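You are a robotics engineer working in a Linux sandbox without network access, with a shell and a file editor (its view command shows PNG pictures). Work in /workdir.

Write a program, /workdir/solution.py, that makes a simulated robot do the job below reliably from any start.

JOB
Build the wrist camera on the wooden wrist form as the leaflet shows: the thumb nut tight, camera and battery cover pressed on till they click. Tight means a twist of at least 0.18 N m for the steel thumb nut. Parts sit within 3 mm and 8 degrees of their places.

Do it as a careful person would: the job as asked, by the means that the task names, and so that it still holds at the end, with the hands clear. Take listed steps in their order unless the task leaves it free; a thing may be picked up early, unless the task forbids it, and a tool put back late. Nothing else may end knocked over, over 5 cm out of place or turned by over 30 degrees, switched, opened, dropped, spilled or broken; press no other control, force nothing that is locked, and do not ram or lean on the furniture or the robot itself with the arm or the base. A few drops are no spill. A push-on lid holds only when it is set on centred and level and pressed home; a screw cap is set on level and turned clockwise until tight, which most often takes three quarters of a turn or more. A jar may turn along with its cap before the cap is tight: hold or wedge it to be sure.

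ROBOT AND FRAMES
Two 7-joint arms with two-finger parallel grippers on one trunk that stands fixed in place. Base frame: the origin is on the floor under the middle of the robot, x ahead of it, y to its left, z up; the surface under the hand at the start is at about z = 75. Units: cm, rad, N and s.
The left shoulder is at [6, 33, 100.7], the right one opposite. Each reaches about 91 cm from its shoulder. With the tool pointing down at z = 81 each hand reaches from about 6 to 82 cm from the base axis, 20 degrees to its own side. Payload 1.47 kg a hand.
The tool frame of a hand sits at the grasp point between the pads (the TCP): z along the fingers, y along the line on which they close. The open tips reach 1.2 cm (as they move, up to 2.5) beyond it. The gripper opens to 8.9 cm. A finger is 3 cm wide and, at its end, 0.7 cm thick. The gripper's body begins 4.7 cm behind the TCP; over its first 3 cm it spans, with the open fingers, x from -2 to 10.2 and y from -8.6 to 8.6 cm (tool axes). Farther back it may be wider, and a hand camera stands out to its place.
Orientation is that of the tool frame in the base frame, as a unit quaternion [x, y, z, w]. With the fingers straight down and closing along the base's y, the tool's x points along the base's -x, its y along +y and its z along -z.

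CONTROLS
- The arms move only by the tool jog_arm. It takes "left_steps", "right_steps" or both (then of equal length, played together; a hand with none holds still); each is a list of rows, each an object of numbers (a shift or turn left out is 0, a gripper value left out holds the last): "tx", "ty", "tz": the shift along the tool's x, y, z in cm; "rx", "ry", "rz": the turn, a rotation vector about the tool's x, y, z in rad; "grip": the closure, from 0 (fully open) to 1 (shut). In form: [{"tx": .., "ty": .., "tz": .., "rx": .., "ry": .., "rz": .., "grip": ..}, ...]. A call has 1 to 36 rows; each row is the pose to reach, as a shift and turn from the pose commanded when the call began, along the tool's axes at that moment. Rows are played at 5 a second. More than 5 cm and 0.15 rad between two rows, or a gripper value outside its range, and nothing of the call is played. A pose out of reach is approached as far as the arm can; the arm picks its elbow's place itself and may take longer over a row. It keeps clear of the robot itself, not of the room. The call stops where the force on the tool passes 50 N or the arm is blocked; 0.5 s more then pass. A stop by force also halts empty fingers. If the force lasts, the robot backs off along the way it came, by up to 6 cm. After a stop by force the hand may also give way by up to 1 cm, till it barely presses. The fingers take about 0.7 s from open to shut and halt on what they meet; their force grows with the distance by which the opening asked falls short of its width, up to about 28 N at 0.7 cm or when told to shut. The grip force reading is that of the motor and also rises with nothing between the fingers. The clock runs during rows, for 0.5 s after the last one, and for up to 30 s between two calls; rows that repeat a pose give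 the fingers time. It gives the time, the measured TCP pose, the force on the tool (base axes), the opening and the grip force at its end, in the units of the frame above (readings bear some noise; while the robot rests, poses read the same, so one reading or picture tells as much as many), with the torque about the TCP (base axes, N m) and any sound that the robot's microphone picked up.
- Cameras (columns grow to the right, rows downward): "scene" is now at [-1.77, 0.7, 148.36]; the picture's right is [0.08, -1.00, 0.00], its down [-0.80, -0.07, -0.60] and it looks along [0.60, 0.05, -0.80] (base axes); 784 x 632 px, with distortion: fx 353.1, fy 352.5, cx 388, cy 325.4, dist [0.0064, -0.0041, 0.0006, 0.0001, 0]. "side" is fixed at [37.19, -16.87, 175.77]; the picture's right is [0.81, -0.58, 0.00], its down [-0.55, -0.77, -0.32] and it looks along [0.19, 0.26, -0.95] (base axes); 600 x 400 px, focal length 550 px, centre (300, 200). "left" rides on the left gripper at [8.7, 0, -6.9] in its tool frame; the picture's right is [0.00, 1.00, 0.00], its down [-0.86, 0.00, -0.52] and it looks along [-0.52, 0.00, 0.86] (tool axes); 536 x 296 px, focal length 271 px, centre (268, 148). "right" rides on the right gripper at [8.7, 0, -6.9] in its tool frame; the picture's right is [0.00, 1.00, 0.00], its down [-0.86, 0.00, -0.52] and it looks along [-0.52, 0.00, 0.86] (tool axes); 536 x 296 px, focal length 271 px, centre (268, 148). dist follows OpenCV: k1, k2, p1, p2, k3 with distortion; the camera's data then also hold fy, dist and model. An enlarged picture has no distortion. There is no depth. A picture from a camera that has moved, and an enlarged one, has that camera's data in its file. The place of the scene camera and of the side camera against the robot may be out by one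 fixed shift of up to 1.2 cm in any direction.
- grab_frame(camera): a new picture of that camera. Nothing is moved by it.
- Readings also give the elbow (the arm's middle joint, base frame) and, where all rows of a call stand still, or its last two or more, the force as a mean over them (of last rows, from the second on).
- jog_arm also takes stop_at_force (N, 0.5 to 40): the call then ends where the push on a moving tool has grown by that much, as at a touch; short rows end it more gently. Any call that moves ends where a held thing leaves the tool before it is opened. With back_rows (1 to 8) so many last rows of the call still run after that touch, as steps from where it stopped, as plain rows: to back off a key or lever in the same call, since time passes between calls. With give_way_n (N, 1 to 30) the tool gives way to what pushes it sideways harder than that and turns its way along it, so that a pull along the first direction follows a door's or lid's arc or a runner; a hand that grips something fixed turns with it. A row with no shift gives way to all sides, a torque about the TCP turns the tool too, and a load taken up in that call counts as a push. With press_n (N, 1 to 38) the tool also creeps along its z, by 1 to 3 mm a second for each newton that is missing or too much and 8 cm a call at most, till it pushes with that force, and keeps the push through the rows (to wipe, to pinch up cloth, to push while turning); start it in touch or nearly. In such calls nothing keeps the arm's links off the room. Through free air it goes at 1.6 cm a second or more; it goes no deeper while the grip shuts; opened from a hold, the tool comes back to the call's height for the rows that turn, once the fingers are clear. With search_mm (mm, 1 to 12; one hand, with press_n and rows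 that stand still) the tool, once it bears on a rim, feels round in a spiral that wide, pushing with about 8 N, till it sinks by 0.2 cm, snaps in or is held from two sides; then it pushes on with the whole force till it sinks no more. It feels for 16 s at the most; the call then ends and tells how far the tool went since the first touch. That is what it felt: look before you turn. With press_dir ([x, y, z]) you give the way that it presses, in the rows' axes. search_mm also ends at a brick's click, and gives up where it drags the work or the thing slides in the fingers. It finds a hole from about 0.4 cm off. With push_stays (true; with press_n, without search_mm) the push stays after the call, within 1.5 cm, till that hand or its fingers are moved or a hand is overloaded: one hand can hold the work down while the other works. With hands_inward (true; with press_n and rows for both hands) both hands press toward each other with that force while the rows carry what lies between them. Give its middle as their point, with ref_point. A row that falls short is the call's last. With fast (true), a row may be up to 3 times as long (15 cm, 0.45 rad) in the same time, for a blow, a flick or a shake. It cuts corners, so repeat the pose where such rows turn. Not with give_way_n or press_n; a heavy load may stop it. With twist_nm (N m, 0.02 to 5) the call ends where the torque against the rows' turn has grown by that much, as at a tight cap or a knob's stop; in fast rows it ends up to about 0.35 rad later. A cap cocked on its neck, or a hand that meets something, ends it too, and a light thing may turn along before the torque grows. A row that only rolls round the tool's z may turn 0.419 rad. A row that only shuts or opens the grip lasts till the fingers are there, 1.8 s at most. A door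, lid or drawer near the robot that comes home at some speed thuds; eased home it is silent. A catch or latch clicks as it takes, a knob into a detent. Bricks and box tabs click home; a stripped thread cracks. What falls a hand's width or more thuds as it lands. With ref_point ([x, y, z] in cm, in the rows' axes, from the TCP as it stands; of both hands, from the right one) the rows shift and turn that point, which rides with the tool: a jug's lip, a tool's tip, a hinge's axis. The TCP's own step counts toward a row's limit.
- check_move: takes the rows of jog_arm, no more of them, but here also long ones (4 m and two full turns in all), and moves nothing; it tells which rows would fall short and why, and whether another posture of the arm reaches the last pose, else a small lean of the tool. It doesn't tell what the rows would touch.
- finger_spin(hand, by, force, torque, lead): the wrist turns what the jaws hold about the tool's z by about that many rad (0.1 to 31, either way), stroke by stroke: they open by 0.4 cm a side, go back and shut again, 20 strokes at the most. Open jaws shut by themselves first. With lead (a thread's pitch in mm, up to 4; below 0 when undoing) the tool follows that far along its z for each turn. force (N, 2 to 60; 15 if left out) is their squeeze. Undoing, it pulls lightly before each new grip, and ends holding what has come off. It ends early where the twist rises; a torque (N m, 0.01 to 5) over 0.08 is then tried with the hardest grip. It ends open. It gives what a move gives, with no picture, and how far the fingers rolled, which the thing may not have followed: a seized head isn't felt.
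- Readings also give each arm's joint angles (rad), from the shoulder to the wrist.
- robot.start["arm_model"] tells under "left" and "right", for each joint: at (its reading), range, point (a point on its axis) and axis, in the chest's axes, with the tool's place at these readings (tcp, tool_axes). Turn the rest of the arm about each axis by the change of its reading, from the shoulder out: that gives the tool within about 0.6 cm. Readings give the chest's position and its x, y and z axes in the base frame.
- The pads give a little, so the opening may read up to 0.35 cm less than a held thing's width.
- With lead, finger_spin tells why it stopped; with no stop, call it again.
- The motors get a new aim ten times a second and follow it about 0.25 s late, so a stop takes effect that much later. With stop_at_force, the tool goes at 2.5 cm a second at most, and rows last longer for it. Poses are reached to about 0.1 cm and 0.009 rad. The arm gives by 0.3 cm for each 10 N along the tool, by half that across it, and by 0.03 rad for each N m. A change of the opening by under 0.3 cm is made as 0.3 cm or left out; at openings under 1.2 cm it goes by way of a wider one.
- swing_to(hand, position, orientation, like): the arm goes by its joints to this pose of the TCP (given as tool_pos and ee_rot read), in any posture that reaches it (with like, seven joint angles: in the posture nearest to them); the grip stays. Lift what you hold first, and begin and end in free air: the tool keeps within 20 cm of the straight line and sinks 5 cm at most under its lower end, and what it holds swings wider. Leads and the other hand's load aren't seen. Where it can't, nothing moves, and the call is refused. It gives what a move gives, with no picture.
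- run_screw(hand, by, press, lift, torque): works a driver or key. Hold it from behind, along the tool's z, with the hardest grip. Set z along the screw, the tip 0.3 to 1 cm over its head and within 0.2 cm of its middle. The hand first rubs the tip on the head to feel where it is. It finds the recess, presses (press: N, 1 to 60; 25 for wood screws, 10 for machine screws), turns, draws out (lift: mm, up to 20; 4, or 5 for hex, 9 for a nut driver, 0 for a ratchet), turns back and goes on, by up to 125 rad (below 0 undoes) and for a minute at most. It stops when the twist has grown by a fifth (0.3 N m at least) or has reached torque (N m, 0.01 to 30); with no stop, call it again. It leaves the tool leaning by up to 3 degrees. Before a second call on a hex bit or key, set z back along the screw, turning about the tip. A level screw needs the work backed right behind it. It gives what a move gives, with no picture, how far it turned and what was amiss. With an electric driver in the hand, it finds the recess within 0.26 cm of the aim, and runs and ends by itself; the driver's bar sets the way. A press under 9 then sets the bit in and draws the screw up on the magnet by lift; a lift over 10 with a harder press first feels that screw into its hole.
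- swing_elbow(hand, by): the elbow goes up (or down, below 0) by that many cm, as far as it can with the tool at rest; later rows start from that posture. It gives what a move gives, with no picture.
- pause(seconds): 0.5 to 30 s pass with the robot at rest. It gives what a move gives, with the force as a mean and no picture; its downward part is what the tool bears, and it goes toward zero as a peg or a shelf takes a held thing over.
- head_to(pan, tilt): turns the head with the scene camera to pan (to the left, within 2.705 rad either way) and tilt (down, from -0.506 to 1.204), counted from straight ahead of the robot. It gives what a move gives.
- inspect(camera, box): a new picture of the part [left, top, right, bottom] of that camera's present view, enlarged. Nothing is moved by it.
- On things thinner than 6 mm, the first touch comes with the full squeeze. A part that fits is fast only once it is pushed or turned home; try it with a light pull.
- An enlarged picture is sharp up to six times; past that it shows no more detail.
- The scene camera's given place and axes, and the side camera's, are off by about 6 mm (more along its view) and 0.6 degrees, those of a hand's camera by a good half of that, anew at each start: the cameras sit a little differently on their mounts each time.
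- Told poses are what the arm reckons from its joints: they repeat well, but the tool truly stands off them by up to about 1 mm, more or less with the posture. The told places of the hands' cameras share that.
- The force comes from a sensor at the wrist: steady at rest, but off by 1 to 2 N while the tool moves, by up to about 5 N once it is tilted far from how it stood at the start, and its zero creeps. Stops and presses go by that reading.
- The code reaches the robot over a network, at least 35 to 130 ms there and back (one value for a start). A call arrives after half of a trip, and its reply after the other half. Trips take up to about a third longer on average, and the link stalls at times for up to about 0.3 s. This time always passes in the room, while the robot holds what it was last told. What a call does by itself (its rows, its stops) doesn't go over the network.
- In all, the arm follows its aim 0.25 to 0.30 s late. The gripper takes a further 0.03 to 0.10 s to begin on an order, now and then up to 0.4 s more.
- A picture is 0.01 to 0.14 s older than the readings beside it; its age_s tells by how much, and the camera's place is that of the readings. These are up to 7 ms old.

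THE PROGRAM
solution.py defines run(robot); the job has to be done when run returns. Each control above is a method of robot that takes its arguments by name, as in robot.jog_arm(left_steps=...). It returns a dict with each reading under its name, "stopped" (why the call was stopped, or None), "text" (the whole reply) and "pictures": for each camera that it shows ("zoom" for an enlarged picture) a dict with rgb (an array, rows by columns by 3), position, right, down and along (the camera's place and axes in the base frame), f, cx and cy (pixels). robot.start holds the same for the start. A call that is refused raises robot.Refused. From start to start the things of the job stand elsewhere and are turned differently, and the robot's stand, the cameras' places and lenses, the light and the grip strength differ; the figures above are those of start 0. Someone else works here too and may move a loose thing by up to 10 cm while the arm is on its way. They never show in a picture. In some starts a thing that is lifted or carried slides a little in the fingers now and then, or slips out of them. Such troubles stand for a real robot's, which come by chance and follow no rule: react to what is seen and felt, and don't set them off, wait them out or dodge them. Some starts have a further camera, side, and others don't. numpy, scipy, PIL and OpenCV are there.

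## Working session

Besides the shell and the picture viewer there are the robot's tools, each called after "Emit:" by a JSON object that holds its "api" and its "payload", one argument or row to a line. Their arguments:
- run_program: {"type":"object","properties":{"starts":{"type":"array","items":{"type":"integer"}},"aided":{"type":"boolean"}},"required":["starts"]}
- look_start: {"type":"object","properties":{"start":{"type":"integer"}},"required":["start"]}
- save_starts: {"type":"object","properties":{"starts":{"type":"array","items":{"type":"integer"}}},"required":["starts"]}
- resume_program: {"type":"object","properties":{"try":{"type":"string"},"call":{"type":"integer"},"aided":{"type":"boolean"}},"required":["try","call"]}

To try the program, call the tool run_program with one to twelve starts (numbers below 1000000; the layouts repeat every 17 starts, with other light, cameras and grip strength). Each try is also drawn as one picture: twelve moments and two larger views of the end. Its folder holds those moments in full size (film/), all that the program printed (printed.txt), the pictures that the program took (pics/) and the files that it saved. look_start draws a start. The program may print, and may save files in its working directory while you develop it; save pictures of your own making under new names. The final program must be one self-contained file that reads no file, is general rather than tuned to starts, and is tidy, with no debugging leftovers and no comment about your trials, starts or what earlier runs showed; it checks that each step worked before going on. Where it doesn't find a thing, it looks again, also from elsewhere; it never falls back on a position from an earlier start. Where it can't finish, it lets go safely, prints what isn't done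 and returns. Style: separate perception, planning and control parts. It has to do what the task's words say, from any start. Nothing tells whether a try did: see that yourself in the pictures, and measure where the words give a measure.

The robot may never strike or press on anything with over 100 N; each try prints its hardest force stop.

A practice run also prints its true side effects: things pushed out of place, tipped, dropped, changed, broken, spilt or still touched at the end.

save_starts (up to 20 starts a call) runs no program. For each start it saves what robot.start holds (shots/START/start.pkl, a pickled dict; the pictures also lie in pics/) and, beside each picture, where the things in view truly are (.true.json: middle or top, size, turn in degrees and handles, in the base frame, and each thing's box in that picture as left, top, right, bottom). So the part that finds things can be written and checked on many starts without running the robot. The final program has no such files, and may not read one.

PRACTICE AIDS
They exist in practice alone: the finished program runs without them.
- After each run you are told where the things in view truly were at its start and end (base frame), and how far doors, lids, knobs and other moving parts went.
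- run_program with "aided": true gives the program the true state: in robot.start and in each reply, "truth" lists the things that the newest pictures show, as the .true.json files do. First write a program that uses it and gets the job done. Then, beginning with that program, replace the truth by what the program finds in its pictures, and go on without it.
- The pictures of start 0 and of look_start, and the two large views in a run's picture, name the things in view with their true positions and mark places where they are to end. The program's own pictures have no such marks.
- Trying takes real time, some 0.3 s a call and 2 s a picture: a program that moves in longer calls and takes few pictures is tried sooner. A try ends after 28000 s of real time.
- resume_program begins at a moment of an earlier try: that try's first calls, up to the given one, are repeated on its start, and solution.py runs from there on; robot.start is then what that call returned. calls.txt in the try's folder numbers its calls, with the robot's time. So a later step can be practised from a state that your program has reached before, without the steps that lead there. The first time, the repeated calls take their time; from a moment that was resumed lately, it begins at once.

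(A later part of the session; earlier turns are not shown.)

```bash
cd /workdir/dev; cat src/60_job.py
```

```text
# ======================================================================================
# The job
# ======================================================================================

STATIONS = [(hand, downward(*place)) for hand, *place in (
    ("left", 58, 17, 105, 0.25), ("left", 33, 17, 108, 0.1), ("right", 58, -17, 105, -0.25),
    ("right", 33, -17, 108, -0.1), ("right", 48, -4, 104, -1.2), ("right", 52, -28, 103, 1.4),
    ("left", 48, 4, 104, 1.2), ("left", 52, 28, 103, -1.4), ("left", 58, 0, 101, 2.8),
    ("left", 24, 12, 108, 0.0), ("right", 24, -12, 108, 0.0))]
CLOSE_RING = ((0.8, 22, 0.25), (2.0, 15, 0.4), (3.3, 20, 0.2), (4.6, 15, 0.4), (5.4, 21, 0.3))
WIDE_RING = ((0.7, 25, 0.35), (2.0, 21, 0.5), (3.2, 24, 0.4), (4.4, 21, 0.55), (5.5, 25, 0.4))
NUDGES = ((0, 0, 0), (0, 0, 0), (0, 0, 0.035), (0, 0, -0.035), (0.1, 0, 0), (-0.1, 0, 0), (0, 0.1, 0), (0, -0.1, 0))
STROKE = 2.4
TIGHT = 0.28


class Job:
    def __init__(self, robot):
        self.arms = {hand: Arm(robot, hand) for hand in HANDS}
        self.scene = Scene()
        self.planner = Planner(self.scene, {hand: arm.kinematics for hand, arm in self.arms.items()})
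        self.done, self.fastened = [], []

    # ---- getting about ----

    def travel(self, arm, target, opening=None):
        arm.follow(self.planner.route(arm.hand, arm.pose, target, arm.outline(), 3.0 if arm.load else 4.5), opening)

    def convey(self, arm, target):
        """Take the held part to a pose, just above the table for as long as the way is free."""
        arm.follow(self.planner.low_way(arm.hand, arm.pose, target @ inverse(arm.load_pose), arm.outline()))
        self.check_load(arm)
        self.travel(arm, arm.kinematics.drawn_in(target @ inverse(arm.load_pose)))
        self.check_load(arm)

    def fly(self, arm, target):
        """Take the empty hand to a pose aloft."""
        high = self.planner.aloft(arm.hand, arm.pose)
        if np.linalg.norm(high[:3, 3] - arm.pose[:3, 3]) > 2:
            self.travel(arm, high)
        arm.swing(target)

    def park(self, *arms):
        for arm in arms:
            if not arm.parked:
                side = arm.kinematics.side
                self.fly(arm, downward(30, 38 * side, TABLE + 30, 1.3 * side))
                arm.parked = True

    def send(self, arm, target, opening):
        """Take the empty hand to any pose, with the other one out of its way."""
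        self.park(*(other for other in self.arms.values() if other is not arm))
        self.fly(arm, self.planner.aloft(arm.hand, target))
        self.travel(arm, target, opening)

    def tour(self, hand, poses):
        """Take the open hand to one pose after another; yields its arm at each."""
        for index, pose in enumerate(poses):
            (self.travel if index else self.send)(self.arms[hand], pose, OPENING)
            yield self.arms[hand]

    def tour_round(self, place):
        hand = self.planner.nearest_hand(place)
        return self.tour(hand, self.planner.viewpoints(hand, place, WIDE_RING))

    def visit(self, stations):
        for hand, pose in stations:
            yield from self.tour(hand, [self.arms[hand].kinematics.drawn_in(pose)])

    # ---- finding things ----

    def sight(self, arm, wanted, sightings):
        """Add what the hand's camera shows of the wanted things to the sightings."""
        scene, view = self.scene, arm.look()
        scene.table.add(view)
        middle = scene.poses[FORM][:2, 3] if FORM in scene.poses else view.tool[:2, 3]
        groups = scene.table.candidates(view, [thing for thing in wanted if thing not in assign(sightings, 0.72)])
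        for group in sorted(groups, key=lambda group: np.linalg.norm(group[0][1] - middle)):
            sure = assign(sightings, 0.72)
            known, place = {**scene.poses, **sure}, np.r_[group[0][1], TABLE + 2]
            group = [(thing, spot) for thing, spot in group if thing not in sure]
            if not group or any(np.linalg.norm(carry(pose, thing.spot[:3])[:2] - place[:2]) < 2.5
                                for thing, pose in known.items()):
                continue
            close = arm.zoom(place[None], max(thing.shape.radius for thing, _ in group) + 2)
            others = [(thing.shape, pose) for thing, pose in known.items()]
            for thing, spot in group:
                rating, pose = recognise(thing, spot, close, 0.8 * thing.spot[3] + 0.5, others)
                if pose is not None:
                    pose, settled = right_way_round(thing, pose, [close], others, thing.twins if thing is BODY else ())
                    sightings.append((rating if settled else min(rating, 0.55), thing, pose))

    def search(self, wanted, at_least):
        """Look from one station after another till the wanted things are found standing on the table."""
        sightings = []
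        for count, arm in enumerate(self.visit(STATIONS), 1):
            self.sight(arm, wanted, sightings)
            if count >= at_least and len(assign(sightings, 0.72 if count < 2 else 0.62)) == len(wanted):
                break
        self.scene.poses.update(assign(sightings, CONVINCING))

    def examine(self, part, place):
        """The best fit of the part near the place, as seen from all round."""
        views = [arm.zoom(place[None], 1.25 * part.shape.radius + 1.2) for arm in self.tour_round(place)]
        views = [view for view in views if view.shows(place[None])[0]]
        return pin_down(part, place, views, self.scene.others()) if len(views) > 1 else Fit(None, 0.0, 0.0)

    def find(self, part):
        """Look for a part that may lie anywhere and in any way: round its last place, then all over the table."""
        scene, views, tried, best = self.scene, [], [], Fit(None, 0.0, 0.0)
        rounds = [self.tour_round(scene.last_places[part])] if part in scene.last_places else []
        for arms in rounds + [self.visit(STATIONS[:4]), self.visit(STATIONS[4:])]:
            for arm in arms:
                views.append(arm.look())
                scene.table.add(views[-1])
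            places = stray_places(part, views, scene.poses, scene.table)
            for place in islice((place for place in places if all(np.linalg.norm(place - old) > 2.5 for old in tried)), 3):
                tried.append(place)
                best = max(best, self.examine(part, place), key=lambda fit: fit.support)
                if best.support > 0.6:
                    return scene.put(part, best.pose)
        if best.support < CONVINCING:
            raise Setback(f"the {part.name} is nowhere to be seen")
        scene.put(part, best.pose)

    def learn_table(self, arm):
        """Let the hand's camera learn how it shows the table's colour."""
        self.send(arm, downward(42, 15 * arm.kinematics.side, TABLE + 30, 0), OPENING)
        arm.camera.learn_table(arm.look())

    def calibrate_camera(self, arm):
        """Let the hand's camera learn from the wrist form how it sits on its mount."""
        if FORM not in self.scene.poses:
            self.search([FORM], 1)
        if FORM not in self.scene.poses:
            raise Setback("the wrist form is nowhere to be seen")
        form = self.scene.poses[FORM]
        poses = self.planner.viewpoints(arm.hand, carry(form, FORM.spot[:3]), CLOSE_RING)
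        views = [arm.look_at(FORM, form, 2.0) for arm in self.tour(arm.hand, poses)]
        fit = calibrate(arm.camera, FORM, form, views)
        if fit.support < 0.55:
            arm.camera.correction = np.eye(4)
            self.scene.take(FORM)
            raise Setback("the wrist form does not look as expected")
        arm.camera.calibrated = True
        self.scene.poses[FORM] = fit.pose

    def measure(self, views):
        """Note where this hand sees the form and the parts on it, and see that the last loose one is still there."""
        assembly = self.scene.assembly()
        fits = fit_assembly(assembly, views, self.scene.others(*assembly))
        if fits[FORM].support < 0.35:
            raise Setback("the work on the form does not look as expected")
        self.scene.poses.update({thing: fit.pose for thing, fit in fits.items()})
        last = list(fits)[-1]
        if last is not FORM and last not in self.fastened and fits[last].seen > 0.3 and fits[last].support < 0.3:
            self.lose(last, "is not on its seat")

    def lose(self, part, why):
        self.scene.take(part)
        if part in self.done:
            self.done.remove(part)
        raise Setback(f"the {part.name} {why}")

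    def locate(self, arm, part):
        """Look closely at a part that is about to be taken, and note its pose."""
        scene = self.scene
        expected, others = scene.poses[part], scene.others(part)
        view = arm.look_at(part, expected, 2.0)
        if part in scene.fitted:
            return self.measure([view])
        if part.stands(expected):
            rating, pose = recognise(part, carry(expected, part.spot[:3]), view, 1.5, others)
            if rating < CONVINCING:
                self.lose(part, "is no longer where it was")
            pose = part.like(pose, expected)
            if part is BODY:
                pose = min(pose, pose @ BODY.twins[0], key=lambda twin: apart(twin, expected)[1])
                pose = right_way_round(part, pose, [view], others, BODY.twins)[0]
        else:
            fit = fit_pose(part.shape, expected, [view], others, NEARLY_AS_IT_LIES if part.lie_in(expected) else NEARLY_SO)
            if fit.support < 0.4:
                self.lose(part, "no longer lies as it did")
            pose = part.settled(fit.pose)
        scene.poses[part] = pose
        if np.any(apart(pose, expected) > (0.8, 0.15)):
            raise Setback(f"the {part.name} has moved")

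    # ---- taking and leaving a part ----

    def grasp(self, arm, transfer):
        part, grip, scene = transfer.part, transfer.grip, self.scene

        def tool(height):
            pose = scene.poses[part] @ transfer.grasp
            return shift(*way_out(pose) * height) @ pose

        headroom = transfer.headroom(scene.poses[part])
        self.planner.tried.append(tool(0))
        self.send(arm, arm.kinematics.drawn_in(tool(headroom) @ shift(z=-4)), grip.opening)
        self.locate(arm, part)
        arm.move(arm.kinematics.drawn_in(tool(headroom)))
        self.locate(arm, part)
        arm.transfer = transfer
        if arm.lower(tool(0), 0.25, 6, way_out(tool(0))) and arm.pose[2, 3] > tool(0.25)[2, 3]:
            raise Setback(f"the fingers met something on their way to the {part.name}")
        arm.open_to(0.0)
        view = arm.look_at(part, scene.poses[part])
        fit = fit_pose(part.shape, scene.poses[part], [view], scene.others(part))
        if abs(arm.opening - grip.width + 0.1) > 0.35 or transfer.onto_seat and fit.support < 0.4:
            raise Setback(f"the fingers did not close on the {part.name}")
        self.planner.tried.pop()
        if fit.support > 0.4:
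            scene.poses[part] = fit.pose

    def lift(self, arm):
        part, scene = arm.transfer.part, self.scene
        pose = scene.poses[part]
        arm.look()
        arm.load, arm.load_pose = part, inverse(arm.pose) @ pose
        scene.take(part)
        if part.lie_in(pose):
            scene.table.mark(scene.last_places[part], np.hypot(*part.shape.size[:2]) / 2 + 1.5, bare=True)
        self.raise_load(arm)

    def raise_load(self, arm):
        height = self.planner.clear_height(carry(arm.pose @ arm.load_pose, arm.load.shape.points))
        arm.move(arm.kinematics.drawn_in(shift(z=height) @ arm.pose), 0.5)

    def check_load(self, arm):
        """Note how the part sits in the fingers now."""
        view = arm.look_at(arm.load, arm.pose @ arm.load_pose, 1.2)
        fit = fit_held(arm.load.shape, view.tool @ arm.load_pose, view)
        arm.load_pose = inverse(view.tool) @ fit.pose

    def rest_load(self, arm):
        self.scene.poses[arm.load] = arm.pose @ arm.load_pose
        arm.load = None

    def withdraw(self, arm):
        """Open the fingers and take them up off the part."""
        transfer, arm.transfer = arm.transfer, None
        arm.open_to(transfer.grip.opening)
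        arm.rise(transfer.headroom(arm.pose @ inverse(transfer.grasp)) + 0.2, 0.7)

    def set_down(self, arm, transfer):
        part, scene = transfer.part, self.scene
        self.planner.tried.append(transfer.target @ transfer.grasp)
        self.convey(arm, shift(z=2.0) @ transfer.target)
        arm.lower(shift(z=-0.8) @ transfer.target @ inverse(arm.load_pose), 0.15, 4)
        self.check_load(arm)
        pose = arm.pose @ arm.load_pose
        if part.bottom(pose) > TABLE + 0.7:
            scene.table.mark(carry(pose, part.shape.middle), 3.0, bare=False)
            raise Setback(f"the place chosen for the {part.name} is not free")
        self.planner.tried.pop()
        self.rest_load(arm)
        self.withdraw(arm)
        scene.poses[part] = part.settled(pose)
        if not part.lie_in(pose):
            scene.take(part)

    # ---- fitting a part ----

    def survey(self, arm, transfer):
        """Look at the seat with the hand that will bring the part, turned as it will be then."""
        part, base = transfer.part, transfer.part.base
        above = shift(z=part.entry + 2.5) @ transfer.target @ transfer.grasp
        poses = [arm.kinematics.drawn_in(above @ shift(y=y)) for y in (-5.0, 0.0, 5.0)]
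        poses = [pose for pose in poses if self.scene.clearance(carry(pose, hand_points(OPENING))) > 1.0]
        self.measure([arm.look_at(base, self.scene.poses[base], 1.5) for arm in self.tour(arm.hand, poses)])

    def insert(self, arm, transfer):
        """Bring the held part onto its seat."""
        part, scene = transfer.part, self.scene
        seat = part.like(scene.seat(part), transfer.target)

        def tool(height, x=0.0, y=0.0, yaw=0.0):
            return seat @ upright(x, y, height, yaw) @ inverse(arm.load_pose)

        self.convey(arm, shift(z=part.entry + 1.4) @ seat)
        arm.lower(tool(part.entry + 0.7), 0.2, 5)
        self.check_load(arm)
        for nudge in NUDGES:
            arm.lower(tool(-0.3, *nudge), 0.12, 5)
            self.check_load(arm)
            if arm.pose[2, 3] < tool(part.rest + 0.2)[2, 3]:
                self.rest_load(arm)
                scene.fitted.append(part)
                return
            arm.rise(0.6, 0.3)
            self.check_load(arm)
        raise Setback(f"the {part.name} will not go down onto its seat")

    def screw_down(self, arm):
        """Turn the nut down the stud, stroke by stroke, till it is tight."""
        scene, grip = self.scene, arm.transfer.grip
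        start, seat = self.planner.stroke(arm.hand, grip, STROKE), scene.seat(NUT)

        def tool(turn):
            height = scene.poses[NUT][2, 3] - seat[2, 3] - THREAD_LEAD * turn
            return shift(z=max(0.0, height)) @ start @ upright(0, 0, 0, turn)

        def take_new_grip():
            arm.open_to(grip.opening)
            arm.move(frame(downward(0, 0, 0, tool_heading(arm.pose))[:3, :3], tool(0)[:3, 3]))
            arm.roll(tool(0))
            idle = arm.twist
            arm.open_to(0.0)
            if abs(arm.opening - grip.width) > 0.3:
                self.lose(NUT, "is not on the stud")
            return idle

        for _ in range(24):
            take_new_grip()
            snug = arm.roll(tool(STROKE), twist_nm=0.08)
            turned = wrap(tool_heading(start) - tool_heading(arm.pose))
            scene.poses[NUT] = shift(z=-THREAD_LEAD * turned) @ scene.poses[NUT]
            if snug and scene.poses[NUT][2, 3] < seat[2, 3] + 0.25:
                idle = take_new_grip()
                if arm.wring(0.05, 40, idle + TIGHT):
                    # The turning has dragged the parts round within their play; a light twist sets them straight.
                    arm.wring(-0.015, 8, idle - 0.06)
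                    return
                if arm.spin_tight(TIGHT):
                    return
        self.lose(NUT, "does not get tight")

    def press_home(self, arm):
        def clicked():
            return any(arm.clicked for arm in self.arms.values())

        for force in (25, 34):
            if not clicked():
                arm.press(force)
        if not clicked():
            self.lift(arm)
            raise Setback(f"the {arm.load.name} did not click")

    def inspect(self, arm, transfer):
        """Look at the part from two sides to see that it sits on its seat."""
        part, scene, views = transfer.part, self.scene, []
        scene.poses[part] = scene.seat(part)
        for y in both(4.0):
            pose = shift(z=part.shape.size[2] + 2.5) @ transfer.target @ transfer.grasp @ shift(y=y)
            self.travel(arm, arm.kinematics.drawn_in(pose), OPENING)
            views.append(arm.look_at(part, scene.poses[part], 1.5))
        self.measure(views)
        fit = fit_pose(part.shape, scene.poses[part], views, scene.others(part), ANYHOW)
        if fit.support < 0.4 or not sits_at(part, fit.pose, scene.seat(part), 0.3):
            self.lose(part, "does not sit on its seat")

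    def advance(self, part):
        """Make the next transfer of the part; if that brings it onto its seat, fasten it there."""
        scene = self.scene
        if part not in scene.poses:
            self.find(part)
        transfer = self.planner.transfer(part)
        arm = self.arms[transfer.hand]
        if not transfer.onto_seat:
            self.grasp(arm, transfer)
            self.lift(arm)
            return self.set_down(arm, transfer)
        if part in scene.fitted:
            self.grasp(arm, transfer)
        else:
            self.survey(arm, transfer)
            self.grasp(arm, transfer)
            self.fastened = [other for other in self.fastened if other is not part]
            for each in self.arms.values():
                each.clicked = False
            self.lift(arm)
            self.insert(arm, transfer)
        if part.rest and part not in self.fastened:
            (self.screw_down if part is NUT else self.press_home)(arm)
            self.fastened.append(part)
        self.withdraw(arm)
        self.inspect(arm, transfer)
        self.done.append(part)

    # ---- the whole ----

    def let_go(self, arm):
        """After a setback, put down what the hand holds and take it clear."""
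        if arm.load:
            self.raise_load(arm)
            self.set_down(arm, self.planner.put_aside(arm.transfer))
        elif arm.transfer:
            part = arm.transfer.part
            if part not in self.scene.poses:
                self.scene.last_places[part] = arm.pose[:3, 3]
            self.withdraw(arm)

    def attempt(self, step, *arguments):
        """Free the hands and take the step; tells whether that went without a setback."""
        try:
            for arm in self.arms.values():
                self.let_go(arm)
            step(*arguments)
        except Setback as setback:
            print(f"Setback: {setback}.")
            return False
        return True

    def persist(self, step, *arguments):
        return any(self.attempt(step, *arguments) for _ in range(4))

    def prepare(self):
        """Get to know both cameras and the table; tells whether that worked."""
        steps = [(self.park, *self.arms.values()), *product((self.learn_table, self.calibrate_camera), self.arms.values()),
                 (self.search, PARTS, 4)]
        return all(self.persist(*step) for step in steps)

    def build(self):
        """Fit the parts in the leaflet's order, till all are on or one has had too many tries."""
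        tries = dict.fromkeys(PARTS, 16)
        while len(self.done) < len(PARTS) and tries[part := PARTS[len(self.done)]]:
            tries[part] -= 1
            self.attempt(self.advance, part)


def run(robot):
    job = Job(robot)
    if job.prepare():
        job.build()
    job.persist(job.park, *job.arms.values())
    missing = [part.name for part in PARTS if part not in job.done]
    print("Not fitted: " + ", ".join(missing) + "." if missing else "The wrist camera is built.")
```

```bash
cd /workdir/dev; cat src/50_control.py
```

```text
# ======================================================================================
# Control: one arm's moves, gripper and camera.
# ======================================================================================

class Arm:
    AXES = ("tx", "ty", "tz", "rx", "ry", "rz")

    def __init__(self, robot, hand):
        self.robot, self.hand = robot, hand
        self.kinematics = Kinematics(robot.start, hand)
        self.camera = Camera()
        self.offset = np.zeros(3)
        self.transfer = self.load = self.load_pose = None
        self.parked = self.clicked = False
        self.note(robot.start)

    def note(self, reply):
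        self.reply = reply
        rotation = Rotation.from_quat(reply[f"{self.hand}_ee_rot"]).as_matrix()
        self.pose = frame(rotation, reply[f"{self.hand}_tool_pos"] + self.offset)
        self.opening = reply[f"{self.hand}_width"]
        self.twist = reply[f"{self.hand}_ft_torque"][2]
        self.clicked |= any(sound in str(reply.get("heard")) for sound in ("snap", "click"))

    def call(self, control, **arguments):
        """Use one of the robot's controls. Returns why it stopped early, or None."""
        self.parked = False
        try:
            self.note(getattr(self.robot, control)(**arguments))
        except self.robot.Refused as refusal:
            raise Setback(f"the robot refused a move ({refusal})") from refusal
        stopped = self.reply["stopped"]
        if self.load and (self.opening < 0.08 or "left the tool" in (stopped or "")):
            part, self.load = self.load, None
            raise Setback(f"the {part.name} slipped out of the fingers")
        return stopped

    def outline(self):
        """Points of the hand and of what it holds, in the tool frame."""
        points = hand_points(round(self.opening, 1))
        return np.r_[points, carry(self.load_pose, self.load.shape.points)] if self.load else points

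    def jog(self, poses, opening=None, per_call=20, **options):
        for first in range(0, len(poses), per_call):
            back = inverse(self.pose)
            rows = [dict(zip(self.AXES, untwist(back @ pose).tolist())) for pose in poses[first:first + per_call]]
            if opening is not None:
                rows[0]["grip"] = 1 - opening / OPENING
            stopped = self.call("jog_arm", **{f"{self.hand}_steps": rows}, **options)
            if stopped:
                return stopped
        return None

    def follow(self, poses, opening=None):
        """Go through the poses in free air."""
        stopped = self.jog(poses, opening)
        if stopped or poses and np.any(apart(self.pose, poses[-1]) > (1.5, 0.1)):
            raise Setback(f"the {self.hand} arm was {stopped or 'not able to follow'}")

    def move(self, target, step=2.0):
        """Go straight to a pose close by, in rows of this length."""
        self.follow(between(self.pose, target, 0.0, step, 0.1))

    def rise(self, height, step=1.0):
        self.move(self.kinematics.drawn_in(shift(*way_out(self.pose) * height) @ self.pose), step)

    def lower(self, target, step, force, up=UP):
        """Go down to the pose till the hand bears on something; tells whether it did. A small sideways error
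        is mostly the arm's scatter, so only half of it is made up for."""
        way = up * ((target - self.pose)[:3, 3] @ up)
        aside = (self.pose - target)[:3, 3] + way
        start = frame(target[:3, :3], self.pose[:3, 3] - aside * (0.5 if np.linalg.norm(aside) < 0.12 else 1.0))
        return bool(self.jog(between(start, shift(*way) @ start, 0.0, step), stop_at_force=force))

    def press(self, force, seconds=2.4):
        down = self.pose[:3, :3].T @ -UP
        self.jog([self.pose] * round(seconds * 5), press_n=force, press_dir=down.tolist())

    def open_to(self, opening):
        self.jog([self.pose], opening)

    def swing(self, pose):
        """Go to the pose by the joints, and end with the elbow up."""
        stopped = self.call("swing_to", hand=self.hand, position=pose[:3, 3].tolist(),
                            orientation=Rotation.from_matrix(pose[:3, :3]).as_quat().tolist(),
                            like=self.kinematics.posture(pose).tolist())
        if stopped:
            raise Setback(f"the {self.hand} arm was {stopped}")

    def roll(self, target, **options):
        """Turn the upright tool about its own axis to the target; tells whether something stopped it."""
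        turn = self.kinematics.turn_between(self.pose, target)
        return bool(self.jog(between(self.pose, target, turn, angle=0.31), per_call=9, **options))

    def wring(self, step, count, torque):
        """Roll on in small steps, clockwise if above 0, till the twist at rest has reached the torque."""
        for _ in range(count):
            self.call("jog_arm", **{f"{self.hand}_steps": [{"rz": step}]})
            if (self.twist - torque) * step > 0:
                return True
        return False

    def spin_tight(self, torque):
        """Let the robot tighten what the fingers are round with its hardest grip; tells whether it did."""
        stopped = self.call("finger_spin", hand=self.hand, by=2.0, force=30, torque=torque)
        return "rose to the torque" in (stopped or "")

    def view(self, picture):
        """The picture as a view. The camera's told place gives the tool's pose more finely than its reading."""
        view = View(picture, self.camera, self.opening)
        self.offset = view.tool[:3, 3] - self.reply[f"{self.hand}_tool_pos"]
        self.pose = view.tool
        return view

    def look(self):
        return self.view(self.robot.grab_frame(camera=self.hand)["pictures"][self.hand])

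    def zoom(self, points, margin):
        """An enlarged view of the points and of so many cm around them."""
        wide = self.robot.start["pictures"][self.hand]
        size = np.array(wide["rgb"].shape[1::-1])
        local = carry(inverse(self.pose @ CAMERA_MOUNT @ self.camera.correction), points)
        depths = local[:, 2:].clip(3)
        pixels = (wide["cx"], wide["cy"]) + wide["f"] * local[:, :2] / depths
        border = wide["f"] * margin / depths
        low, high = (pixels - border).min(0).clip(0, size), (pixels + border).max(0).clip(0, size)
        half = np.clip(np.max((high - low) / size), 0.2, 1.0) * size / 2
        middle = np.clip((low + high) / 2, half, size - half)
        box = np.r_[middle - half, middle + half].round().astype(int).tolist()
        return self.view(self.robot.inspect(camera=self.hand, box=box)["pictures"]["zoom"])

    def look_at(self, thing, pose, margin=0.8):
        view = self.zoom(carry(pose, thing.shape.corners), margin)
        if self.load not in (None, thing):
            view.blockers.append((self.load.shape, view.tool @ self.load_pose))
        return view
```

```bash
cd /workdir/dev; cat src/40_planning.py
```

```text
# ======================================================================================
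# Planning: poses in, choices out. Nothing here moves the robot.
# ======================================================================================

class Setback(Exception):
    """A step did not work; it may be tried again."""


class Kinematics:
    """One arm's joints, from the robot's own arm model."""

    def __init__(self, start, hand):
        model = start["arm_model"][hand]
        chest = frame(nearest_rotation(np.array(start["chest axes"]).T), start["chest position"])
        self.at = np.array(model["at"])
        self.limits = np.array(model["range"])
        self.points = carry(chest, model["point"])
        self.axes = unit(np.array(model["axis"]) @ chest[:3, :3].T)
        self.tool = chest @ frame(nearest_rotation(np.array(model["tool_axes"]).T), model["tcp"])
        self.shoulder = self.points[0]
        self.side = np.sign(self.shoulder[1])
        self.sense = np.sign(self.axes[0, 2])
        self.strains = {}

    def forward(self, joints):
        """The tool's pose and the Jacobian of its shift and turn."""
        pose, points, axes = np.eye(4), [], []
        turns = Rotation.from_rotvec(self.axes * (joints - self.at)[:, None]).as_matrix()
        for point, axis, turn in zip(self.points, self.axes, turns):
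            points.append(carry(pose, point))
            axes.append(pose[:3, :3] @ axis)
            pose = pose @ frame(turn, point - turn @ point)
        pose = pose @ self.tool
        return pose, np.c_[np.cross(axes, pose[:3, 3] - points), axes].T

    def bearing(self, position):
        return np.arctan2(position[1] - self.shoulder[1], position[0] - self.shoulder[0])

    def roll(self, pose):
        """About the angle of the last joint with the tool pointing down."""
        return wrap(np.pi + self.sense * (self.bearing(pose[:3, 3]) - tool_heading(pose)))

    def turn_between(self, start, end):
        """The tool's turn about the vertical from one pose to the other, the way that the wrist can go."""
        swing = self.bearing(end[:3, 3]) - self.bearing(start[:3, 3])
        return swing - self.sense * (self.roll(end) - self.roll(start))

    def posture(self, pose):
        """Joint angles with the elbow up that reach the pose, or None."""
        joints = np.array([self.sense * self.bearing(pose[:3, 3]), 0.4, 0.0, 1.6, 0.0, 1.1, self.roll(pose)])
        free = [0, 1, 3, 4, 5, 6]
        scale = np.array([1, 1, 1, 30, 30, 30])
        for _ in range(20):
            reached, jacobian = self.forward(joints)
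            turn = Rotation.from_matrix(pose[:3, :3] @ reached[:3, :3].T).as_rotvec()
            error = np.r_[pose[:3, 3] - reached[:3, 3], turn] * scale
            if np.linalg.norm(error) < 0.02:
                return joints
            rows = jacobian[:, free] * scale[:, None]
            step = np.linalg.solve(rows.T @ rows + 0.3 * np.eye(6), rows.T @ error)
            joints[free] += step * min(1.0, 0.5 / np.abs(step).max())
        return None

    def strain(self, pose):
        """How awkward the pose is for the arm: 0 when it is easy, infinite when it is out of reach."""
        key = np.round(pose[:3] * (50, 50, 50, 2)).astype(int).tobytes()
        if key not in self.strains:
            joints, across = self.posture(pose), -self.side * pose[1, 3]
            self.strains[key] = np.inf
            if joints is not None and across < 22:
                room = np.minimum(joints - self.limits[:, 0], self.limits[:, 1] - joints)
                if joints[3] > 0.62 and room.min() > 0.12:
                    self.strains[key] = (4 * max(0, 1.0 - joints[3]) + 2 * max(0, 0.6 - room.min())
                                         + 0.04 * max(0, across))
        return self.strains[key]

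    def reaches(self, pose):
        return self.strain(pose) < np.inf

    def drawn_in(self, pose, least=0.0):
        """The pose, moved toward the shoulder by at least so much and as far as needed to reach it."""
        inward = unit((self.shoulder - pose[:3, 3]) * (1, 1, 0))
        poses = [shift(*inward * distance) @ pose for distance in np.arange(least, least + 14, 1.5)]
        return next((pose for pose in poses if self.reaches(pose)), poses[0])


def between(start, end, turn, length=4.5, angle=0.13):
    """Evenly spaced poses along the straight way to the end; the tool turns by about `turn` about the vertical."""
    rest = Rotation.from_matrix(end[:3, :3] @ (upright(0, 0, 0, turn) @ start)[:3, :3].T).as_rotvec()
    run = end[:3, 3] - start[:3, 3]
    count = int(np.ceil(max(1, np.linalg.norm(run) / length, (abs(turn) + np.linalg.norm(rest)) / angle)))
    return [frame((twist(np.r_[0, 0, 0, rest * share]) @ upright(0, 0, 0, turn * share) @ start)[:3, :3],
                  start[:3, 3] + run * share) for share in np.arange(1, count + 1) / count]


def sits_at(part, pose, place, distance):
    """Whether the part's middle is within the distance of where it would be at the place, and it is turned alike."""
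    place = part.like(place, pose)
    return (np.linalg.norm(carry(pose, part.shape.middle) - carry(place, part.shape.middle)) < distance
            and apart(pose, place)[1] < 0.12)


class Scene:
    """Where the things are known to be, and where those that are missing were last."""

    def __init__(self):
        self.poses = {}
        self.last_places = {}
        self.fitted = []
        self.table = TableMap()

    def take(self, part):
        if part in self.fitted:
            self.fitted.remove(part)
        self.last_places[part] = carry(self.poses.pop(part), part.shape.middle)

    def put(self, part, pose):
        """Note where a part was found, which may be on its seat."""
        self.poses[part] = pose
        if part.base in self.assembly():
            seat = part.like(self.seat(part), pose)
            raised = shift(z=np.clip(pose[2, 3] - seat[2, 3] - 0.15, 0, part.rest)) @ seat
            if sits_at(part, pose, raised, 0.4):
                self.poses[part] = raised
                self.fitted.append(part)

    def others(self, *things):
        return [(thing.shape, pose) for thing, pose in self.poses.items() if thing not in things]

    def assembly(self):
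        return {thing: self.poses[thing] for thing in (FORM, *self.fitted)}

    def seat(self, part):
        return self.poses[part.base] @ part.seat

    def clearance(self, points, *ignored):
        gaps = [self.table.leaflet_gap(points).min()]
        for shape, pose in self.others(*ignored):
            local = carry(inverse(pose), points)
            near = (np.abs(local - shape.middle) < shape.size / 2 + 3).all(1)
            if near.any():
                gaps.append(shape.gap(local[near]).min())
        return min(gaps)


@dataclass
class Transfer:
    """A hand takes the part with the tool at `grasp` (in the part's frame) and brings it to `target`:
    its seat, or else a free place on the table from which it can be taken better."""
    part: Thing
    hand: str
    grip: Grip
    grasp: np.ndarray
    target: np.ndarray
    onto_seat: bool

    def headroom(self, pose):
        """How far the open fingers must come up to be clear above the part in this pose."""
        fingers = carry(pose @ self.grasp, hand_points(self.grip.opening))
        return carry(pose, self.part.shape.corners)[:, 2].max() - fingers[:, 2].min() + 0.8


def cheapest_first(options):
    return sorted(options, key=lambda option: option[0])


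def lean_cost(lean):
    return 6 * abs(lean) + 2 * lean ** 2


def off_table(grip, tool):
    """Whether the finger tips stay just clear of the table, and the rest of the hand well clear."""
    points = hand_points(grip.width)
    return np.all(points @ tool[2, :3] + tool[2, 3] > TABLE + np.where(points[:, 2] < -4, 0.8, 0.13))


def grasps(part, pose, leans):
    """Ways to take the part as it lies: their cost, the grip and the tool's pose in the part's frame.
    The pads may take it less deeply or near their edge, where the table leaves no more room."""
    options = []
    for (rank, grip), lean, edge, short in product(enumerate(part.grips), leans, (0, -0.9, 0.9), (0, 0.35, 0.7)):
        hold = leaning(lean) @ shift(edge, 0, grip.depth - short - tip_depth(grip.width))
        for closing in np.array(grip.axes) @ pose[:3, :3].T:
            if abs(closing[2]) < 0.65 and short < grip.depth + 0.15:
                down = unit(closing[2] * closing - UP)
                tool = frame(np.c_[np.cross(closing, down), closing, down], carry(pose, grip.point)) @ hold
                if off_table(grip, tool):
                    cost = 0.4 * rank + lean_cost(lean) + 3 * abs(closing[2]) + 1.5 * abs(edge) + 4 * short
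                    options.append((cost, grip, inverse(pose) @ tool))
    return cheapest_first(options)


def releases(part, grip, grasp, turns):
    """Ways to leave the held part on the table so many quarter turns from upright: their cost, the lie,
    and how the part is turned as it is let go, which may be a little short of the lie."""
    for lie in part.lies:
        x, y, z = lie.down @ grasp[:3, :3]
        if lie.turns == turns and lie.falls is not None and abs(y) < 0.05:
            lean = np.arctan2(-x, z)
            for short in np.sign(lean) * lie.falls * np.array([0, 0.5, 1] if abs(lean) > 0.51 else [0]):
                turned = turned_down(lie.down) @ grasp @ leaning(-short) @ inverse(grasp)
                if -0.51 < lean - short < 1.4 and off_table(grip, part.grounded(turned, np.zeros(2)) @ grasp):
                    yield lean_cost(lean - short) + 14 * abs(short), lie, turned


class Planner:
    LEANS = (0.0, 0.17, -0.17, 0.34, -0.34, 0.5, -0.5, 0.75, 1.0, 1.2)
    LIFT = 4.0

    def __init__(self, scene, kinematics):
        self.scene, self.kinematics = scene, kinematics
        self.tried = []

    def effort(self, hand, part, grip, pose, grasp, lift=LIFT):
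        """The cost of having the open fingers round the part in this pose, and of coming from `lift` above."""
        tool, fingers = pose @ grasp, hand_points(grip.opening)
        points = carry(shift(z=0.3) @ tool, fingers)
        gap = self.scene.clearance(points, part)
        if gap < 0.25 or not self.kinematics[hand].reaches(tool):
            return np.inf
        on_the_way = np.concatenate([points + way_out(tool) * height for height in (1, 2.5, 4)])
        closing = np.r_[on_the_way, carry(tool, fingers), carry(tool, hand_points(grip.width + 0.4))]
        if part.shape.gap(carry(inverse(pose), closing)).min() < 0.08 or self.scene.clearance(on_the_way, part) < 0.25:
            return np.inf
        strain = max(self.kinematics[hand].strain(shift(z=height) @ tool) for height in (0, lift))
        unknown = np.sum(self.scene.table.cluttered(points) & (fingers[:, 2] < -4.5))
        against_light = max(0.0, abs(tool_heading(tool)) - 2.0)
        failures = sum(np.all(apart(tool, other) < (1.5, 0.3)) for other in self.tried)
        return strain + 2 * max(0.0, 1.2 - gap) + 0.1 * unknown + 0.3 * against_light + 3 * failures

    def to_seat(self, part, pose, leans):
        """The cheapest transfer straight from the pose to the seat, after its cost."""
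        count = round(FULL_TURN / part.period) if part.period else len(ANY_WAY)
        seats = [self.scene.seat(part) @ upright(0, 0, 0, index * FULL_TURN / count) for index in range(count)]
        best = np.inf, None
        for (cost, grip, grasp), hand in product(grasps(part, pose, leans), HANDS):
            if grip.for_fitting and cost < best[0]:
                cost += self.effort(hand, part, grip, pose, grasp)
                for seat in seats if cost < best[0] else ():
                    total = cost + self.effort(hand, part, grip, seat, grasp, part.entry + 0.8)
                    if total < best[0]:
                        best = total, Transfer(part, hand, grip, grasp, seat, True)
        return best

    def free_places(self, part, near):
        """A few bare places on the table in front of the robot, well apart, the nearest first."""
        room, places = max(part.shape.size) / 2 + 2.5, []
        for place in sorted(lattice(range(36, 64, 3), range(-24, 25, 3)), key=lambda place: np.hypot(*place - near[:2])):
            points = np.r_[circle((*place, TABLE + 0.5), room, 24), circle((*place, TABLE + 0.5), room / 2, 12)]
            if (all(np.hypot(*place - other) > 8 for other in places) and self.scene.table.is_bare(place, room)
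                    and self.scene.clearance(points, part) > 1.0):
                places.append(place)
        return places[:6]

    def to_table(self, part, near, holds, turns, onward=None):
        """The cheapest transfer, after its cost, that leaves the part on a free place so many quarter turns from
        upright. `holds` yields the cost, the hand, the grip and the grasp, `onward` the cost of going on from a pose."""
        places, later, best = self.free_places(part, near), {}, (np.inf, None)
        options = cheapest_first((cost + more, hold, release) for cost, *hold in holds
                                 for more, *release in releases(part, *hold[1:], turns))
        for cost, (hand, grip, grasp), (lie, turned) in options:
            for (rank, place), yaw in product(enumerate(places), ANY_WAY):
                if cost + 0.3 * rank + 1.5 > best[0]:
                    break
                target = part.grounded(upright(0, 0, 0, yaw) @ turned, place)
                total = cost + 0.3 * rank + self.effort(hand, part, grip, target, grasp)
                if onward and total + 1.0 < best[0] and (lie, rank, yaw) not in later:
                    later[lie, rank, yaw] = onward(part.grounded(upright(0, 0, 0, yaw) @ turned_down(lie.down), place))
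                total += later.get((lie, rank, yaw), np.inf) if onward else 0.0
                if total < best[0]:
                    best = total, Transfer(part, hand, grip, grasp, target, False)
        return best

    def relay(self, part, pose, turns, onward=None):
        """The cheapest transfer from the pose to the table, after its cost; see `to_table`."""
        useful = [option for option in grasps(part, pose, self.LEANS) if any(releases(part, *option[1:], turns))]
        holds = ((cost + self.effort(hand, part, grip, pose, grasp), hand, grip, grasp)
                 for (cost, grip, grasp), hand in product(useful, HANDS))
        return self.to_table(part, pose[:3, 3], islice((hold for hold in holds if hold[0] < np.inf), 40), turns, onward)

    def toward_seat(self, part, pose):
        """The next transfer of a part that stands upright. It goes onto its seat with an upright tool if it can."""
        for leans in (self.LEANS[:1], self.LEANS[:1 if part is NUT else 5]):
            cost, direct = self.to_seat(part, pose, leans)
            if cost < 2.5:
                return direct
            detour_cost, detour = self.relay(part, pose, 0, lambda there: self.to_seat(part, there, leans)[0])
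            if direct or detour:
                return direct if cost < detour_cost + 1.5 else detour
        return None

    def toward_upright(self, part, pose):
        """The next transfer of a part that has fallen over or lies on other things: one that leaves it more nearly
        upright on the table, or else one after which that can be done."""
        lie = part.lie_in(pose)
        options = [(cost + 12 * turns, transfer) for turns in range(lie.turns if lie else 3)
                   for cost, transfer in [self.relay(part, pose, turns)] if transfer]
        if options or not lie:
            return cheapest_first(options)[0][1] if options else None
        return self.relay(part, pose, lie.turns, lambda there: 0.1 * self.relay(part, there, lie.turns - 1)[0])[1]

    def on_seat(self, part, pose):
        """A transfer that takes hold of a part that is already on its seat."""
        options = [(cost + self.effort(hand, part, grip, pose, grasp), Transfer(part, hand, grip, grasp, pose, True))
                   for (cost, grip, grasp), hand in product(grasps(part, pose, self.LEANS[:1]), HANDS) if grip.for_fitting]
        cost, transfer = cheapest_first(options)[0]
        return transfer if cost < np.inf else None

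    def transfer(self, part):
        pose = self.scene.poses[part]
        plan = self.on_seat if part in self.scene.fitted else self.toward_seat if part.stands(pose) else self.toward_upright
        transfer = plan(part, pose)
        if transfer is None:
            self.scene.take(part)
            raise Setback(f"no hand can take the {part.name} where it lies")
        return transfer

    def put_aside(self, transfer):
        """The transfer, changed so that it ends on a free place of the table."""
        part, holds = transfer.part, [(0.0, transfer.hand, transfer.grip, transfer.grasp)]
        cost, aside = cheapest_first(self.to_table(part, self.scene.last_places[part], holds, turns) for turns in range(3))[0]
        if aside is None:
            raise Setback(f"there is no free place for the {part.name}")
        return aside

    def clear_height(self, points):
        """How far the points must rise to be clear of the table and of all known things."""
        return next((height for height in np.arange(2, 12, 0.5) if self.scene.clearance(points + height * UP) > 0.8), 2.0)

    def stroke(self, hand, grip, angle):
        """The tool's pose on the seated nut from which it can best turn clockwise by the angle."""
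        seat, options = self.scene.seat(NUT), []
        height = grip.point[2] - grip.depth + tip_depth(grip.width)
        for yaw in ANY_WAY:
            holds = [downward(0, 0, height, yaw - turn) for turn in np.linspace(0, angle, 7)]
            if abs(self.kinematics[hand].turn_between(seat @ holds[0], seat @ holds[-1]) + angle) < 0.1:
                options.append((sum(self.effort(hand, NUT, grip, seat, hold, NUT.entry) for hold in holds), seat @ holds[0]))
        cost, start = cheapest_first(options)[0]
        if cost == np.inf:
            raise Setback("the hand has no room to turn the nut")
        return start

    def low_way(self, hand, start, end, points):
        """As much of the way to the end as the points (in the tool frame) can go without rising: over bare table."""
        kinematics = self.kinematics[hand]
        swing = kinematics.bearing(end[:3, 3]) - kinematics.bearing(start[:3, 3])
        roll = kinematics.turn_between(start, end) - swing
        rolled = turned_about(start, start[:3, 3], roll * UP)
        level = turned_about(shift(*(end - start)[:2, 3]) @ rolled, end[:3, 3], swing * UP)

        def clear(pose):
            there = carry(pose, points)
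            return self.scene.clearance(there) > 1.5 and not self.scene.table.cluttered(there).any() and kinematics.reaches(pose)

        return list(takewhile(clear, between(start, rolled, roll) + between(rolled, level, swing, 2.0)))

    def route(self, hand, start, end, points, length):
        """Poses from start to end that keep the points (in the tool frame) clear: up, across and down."""
        kinematics, routes = self.kinematics[hand], []
        hanging = max(pose[2, 3] - carry(pose, points)[:, 2].min() for pose in (start, end))

        def gap(pose):
            there = carry(pose, points)
            near_an_end = min(apart(pose, other) @ (1, 10) for other in (start, end))
            return min(self.scene.clearance(there), there[:, 2].min() - TABLE) + max(0.0, 1.5 - near_an_end / 2)

        for higher, inward in product((0, 2.5, 5, 8, 12), (0, 6, 14)):
            height = TABLE + 5.0 + hanging + higher
            above = [kinematics.drawn_in(shift(z=max(0.0, height - pose[2, 3])) @ pose, inward) for pose in (start, end)]
            legs = [(a, b, kinematics.turn_between(a, b)) for a, b in zip([start, *above], [*above, end])]
            routes.append((min(gap(pose) for leg in legs for pose in between(*leg, 1.5, 0.2)), legs))
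            if routes[-1][0] > 1.2:
                break
        clearance, legs = max(routes, key=lambda entry: entry[0])
        if clearance < 0.2:
            raise Setback("there is no clear way for the hand")
        return [pose for leg in legs if not np.allclose(*leg[:2]) for pose in between(*leg, length)]

    def aloft(self, hand, pose):
        """A pose of the upright tool high above the table and well short of the leaflets, near the given one."""
        kinematics = self.kinematics[hand]
        high = downward(*pose[:2, 3], max(pose[2, 3], TABLE + 27), tool_heading(pose))
        return kinematics.drawn_in(high, max(0.0, np.linalg.norm((high[:3, 3] - kinematics.shoulder)[:2]) - 56))

    def viewpoints(self, hand, point, ring):
        """Tool poses all round the point from which the hand's camera has it well in view. The ring gives
        their turns, their heights and how slantingly they look."""
        kinematics, poses = self.kinematics[hand], []
        for roll, height, slant in ring:
            yaw = kinematics.bearing(point) + kinematics.side * roll
            pose = downward(*point[:2], TABLE + height, yaw) @ shift(x=(height + 4) * slant - CAMERA_MOUNT[0, 3])
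            pose = kinematics.drawn_in(pose)
            if kinematics.reaches(pose) and self.scene.clearance(carry(pose, hand_points(OPENING))) > 2:
                poses.append(pose)
        return poses

    def nearest_hand(self, point):
        return min(HANDS, key=lambda hand: np.linalg.norm((point - self.kinematics[hand].shoulder)[:2]))
```

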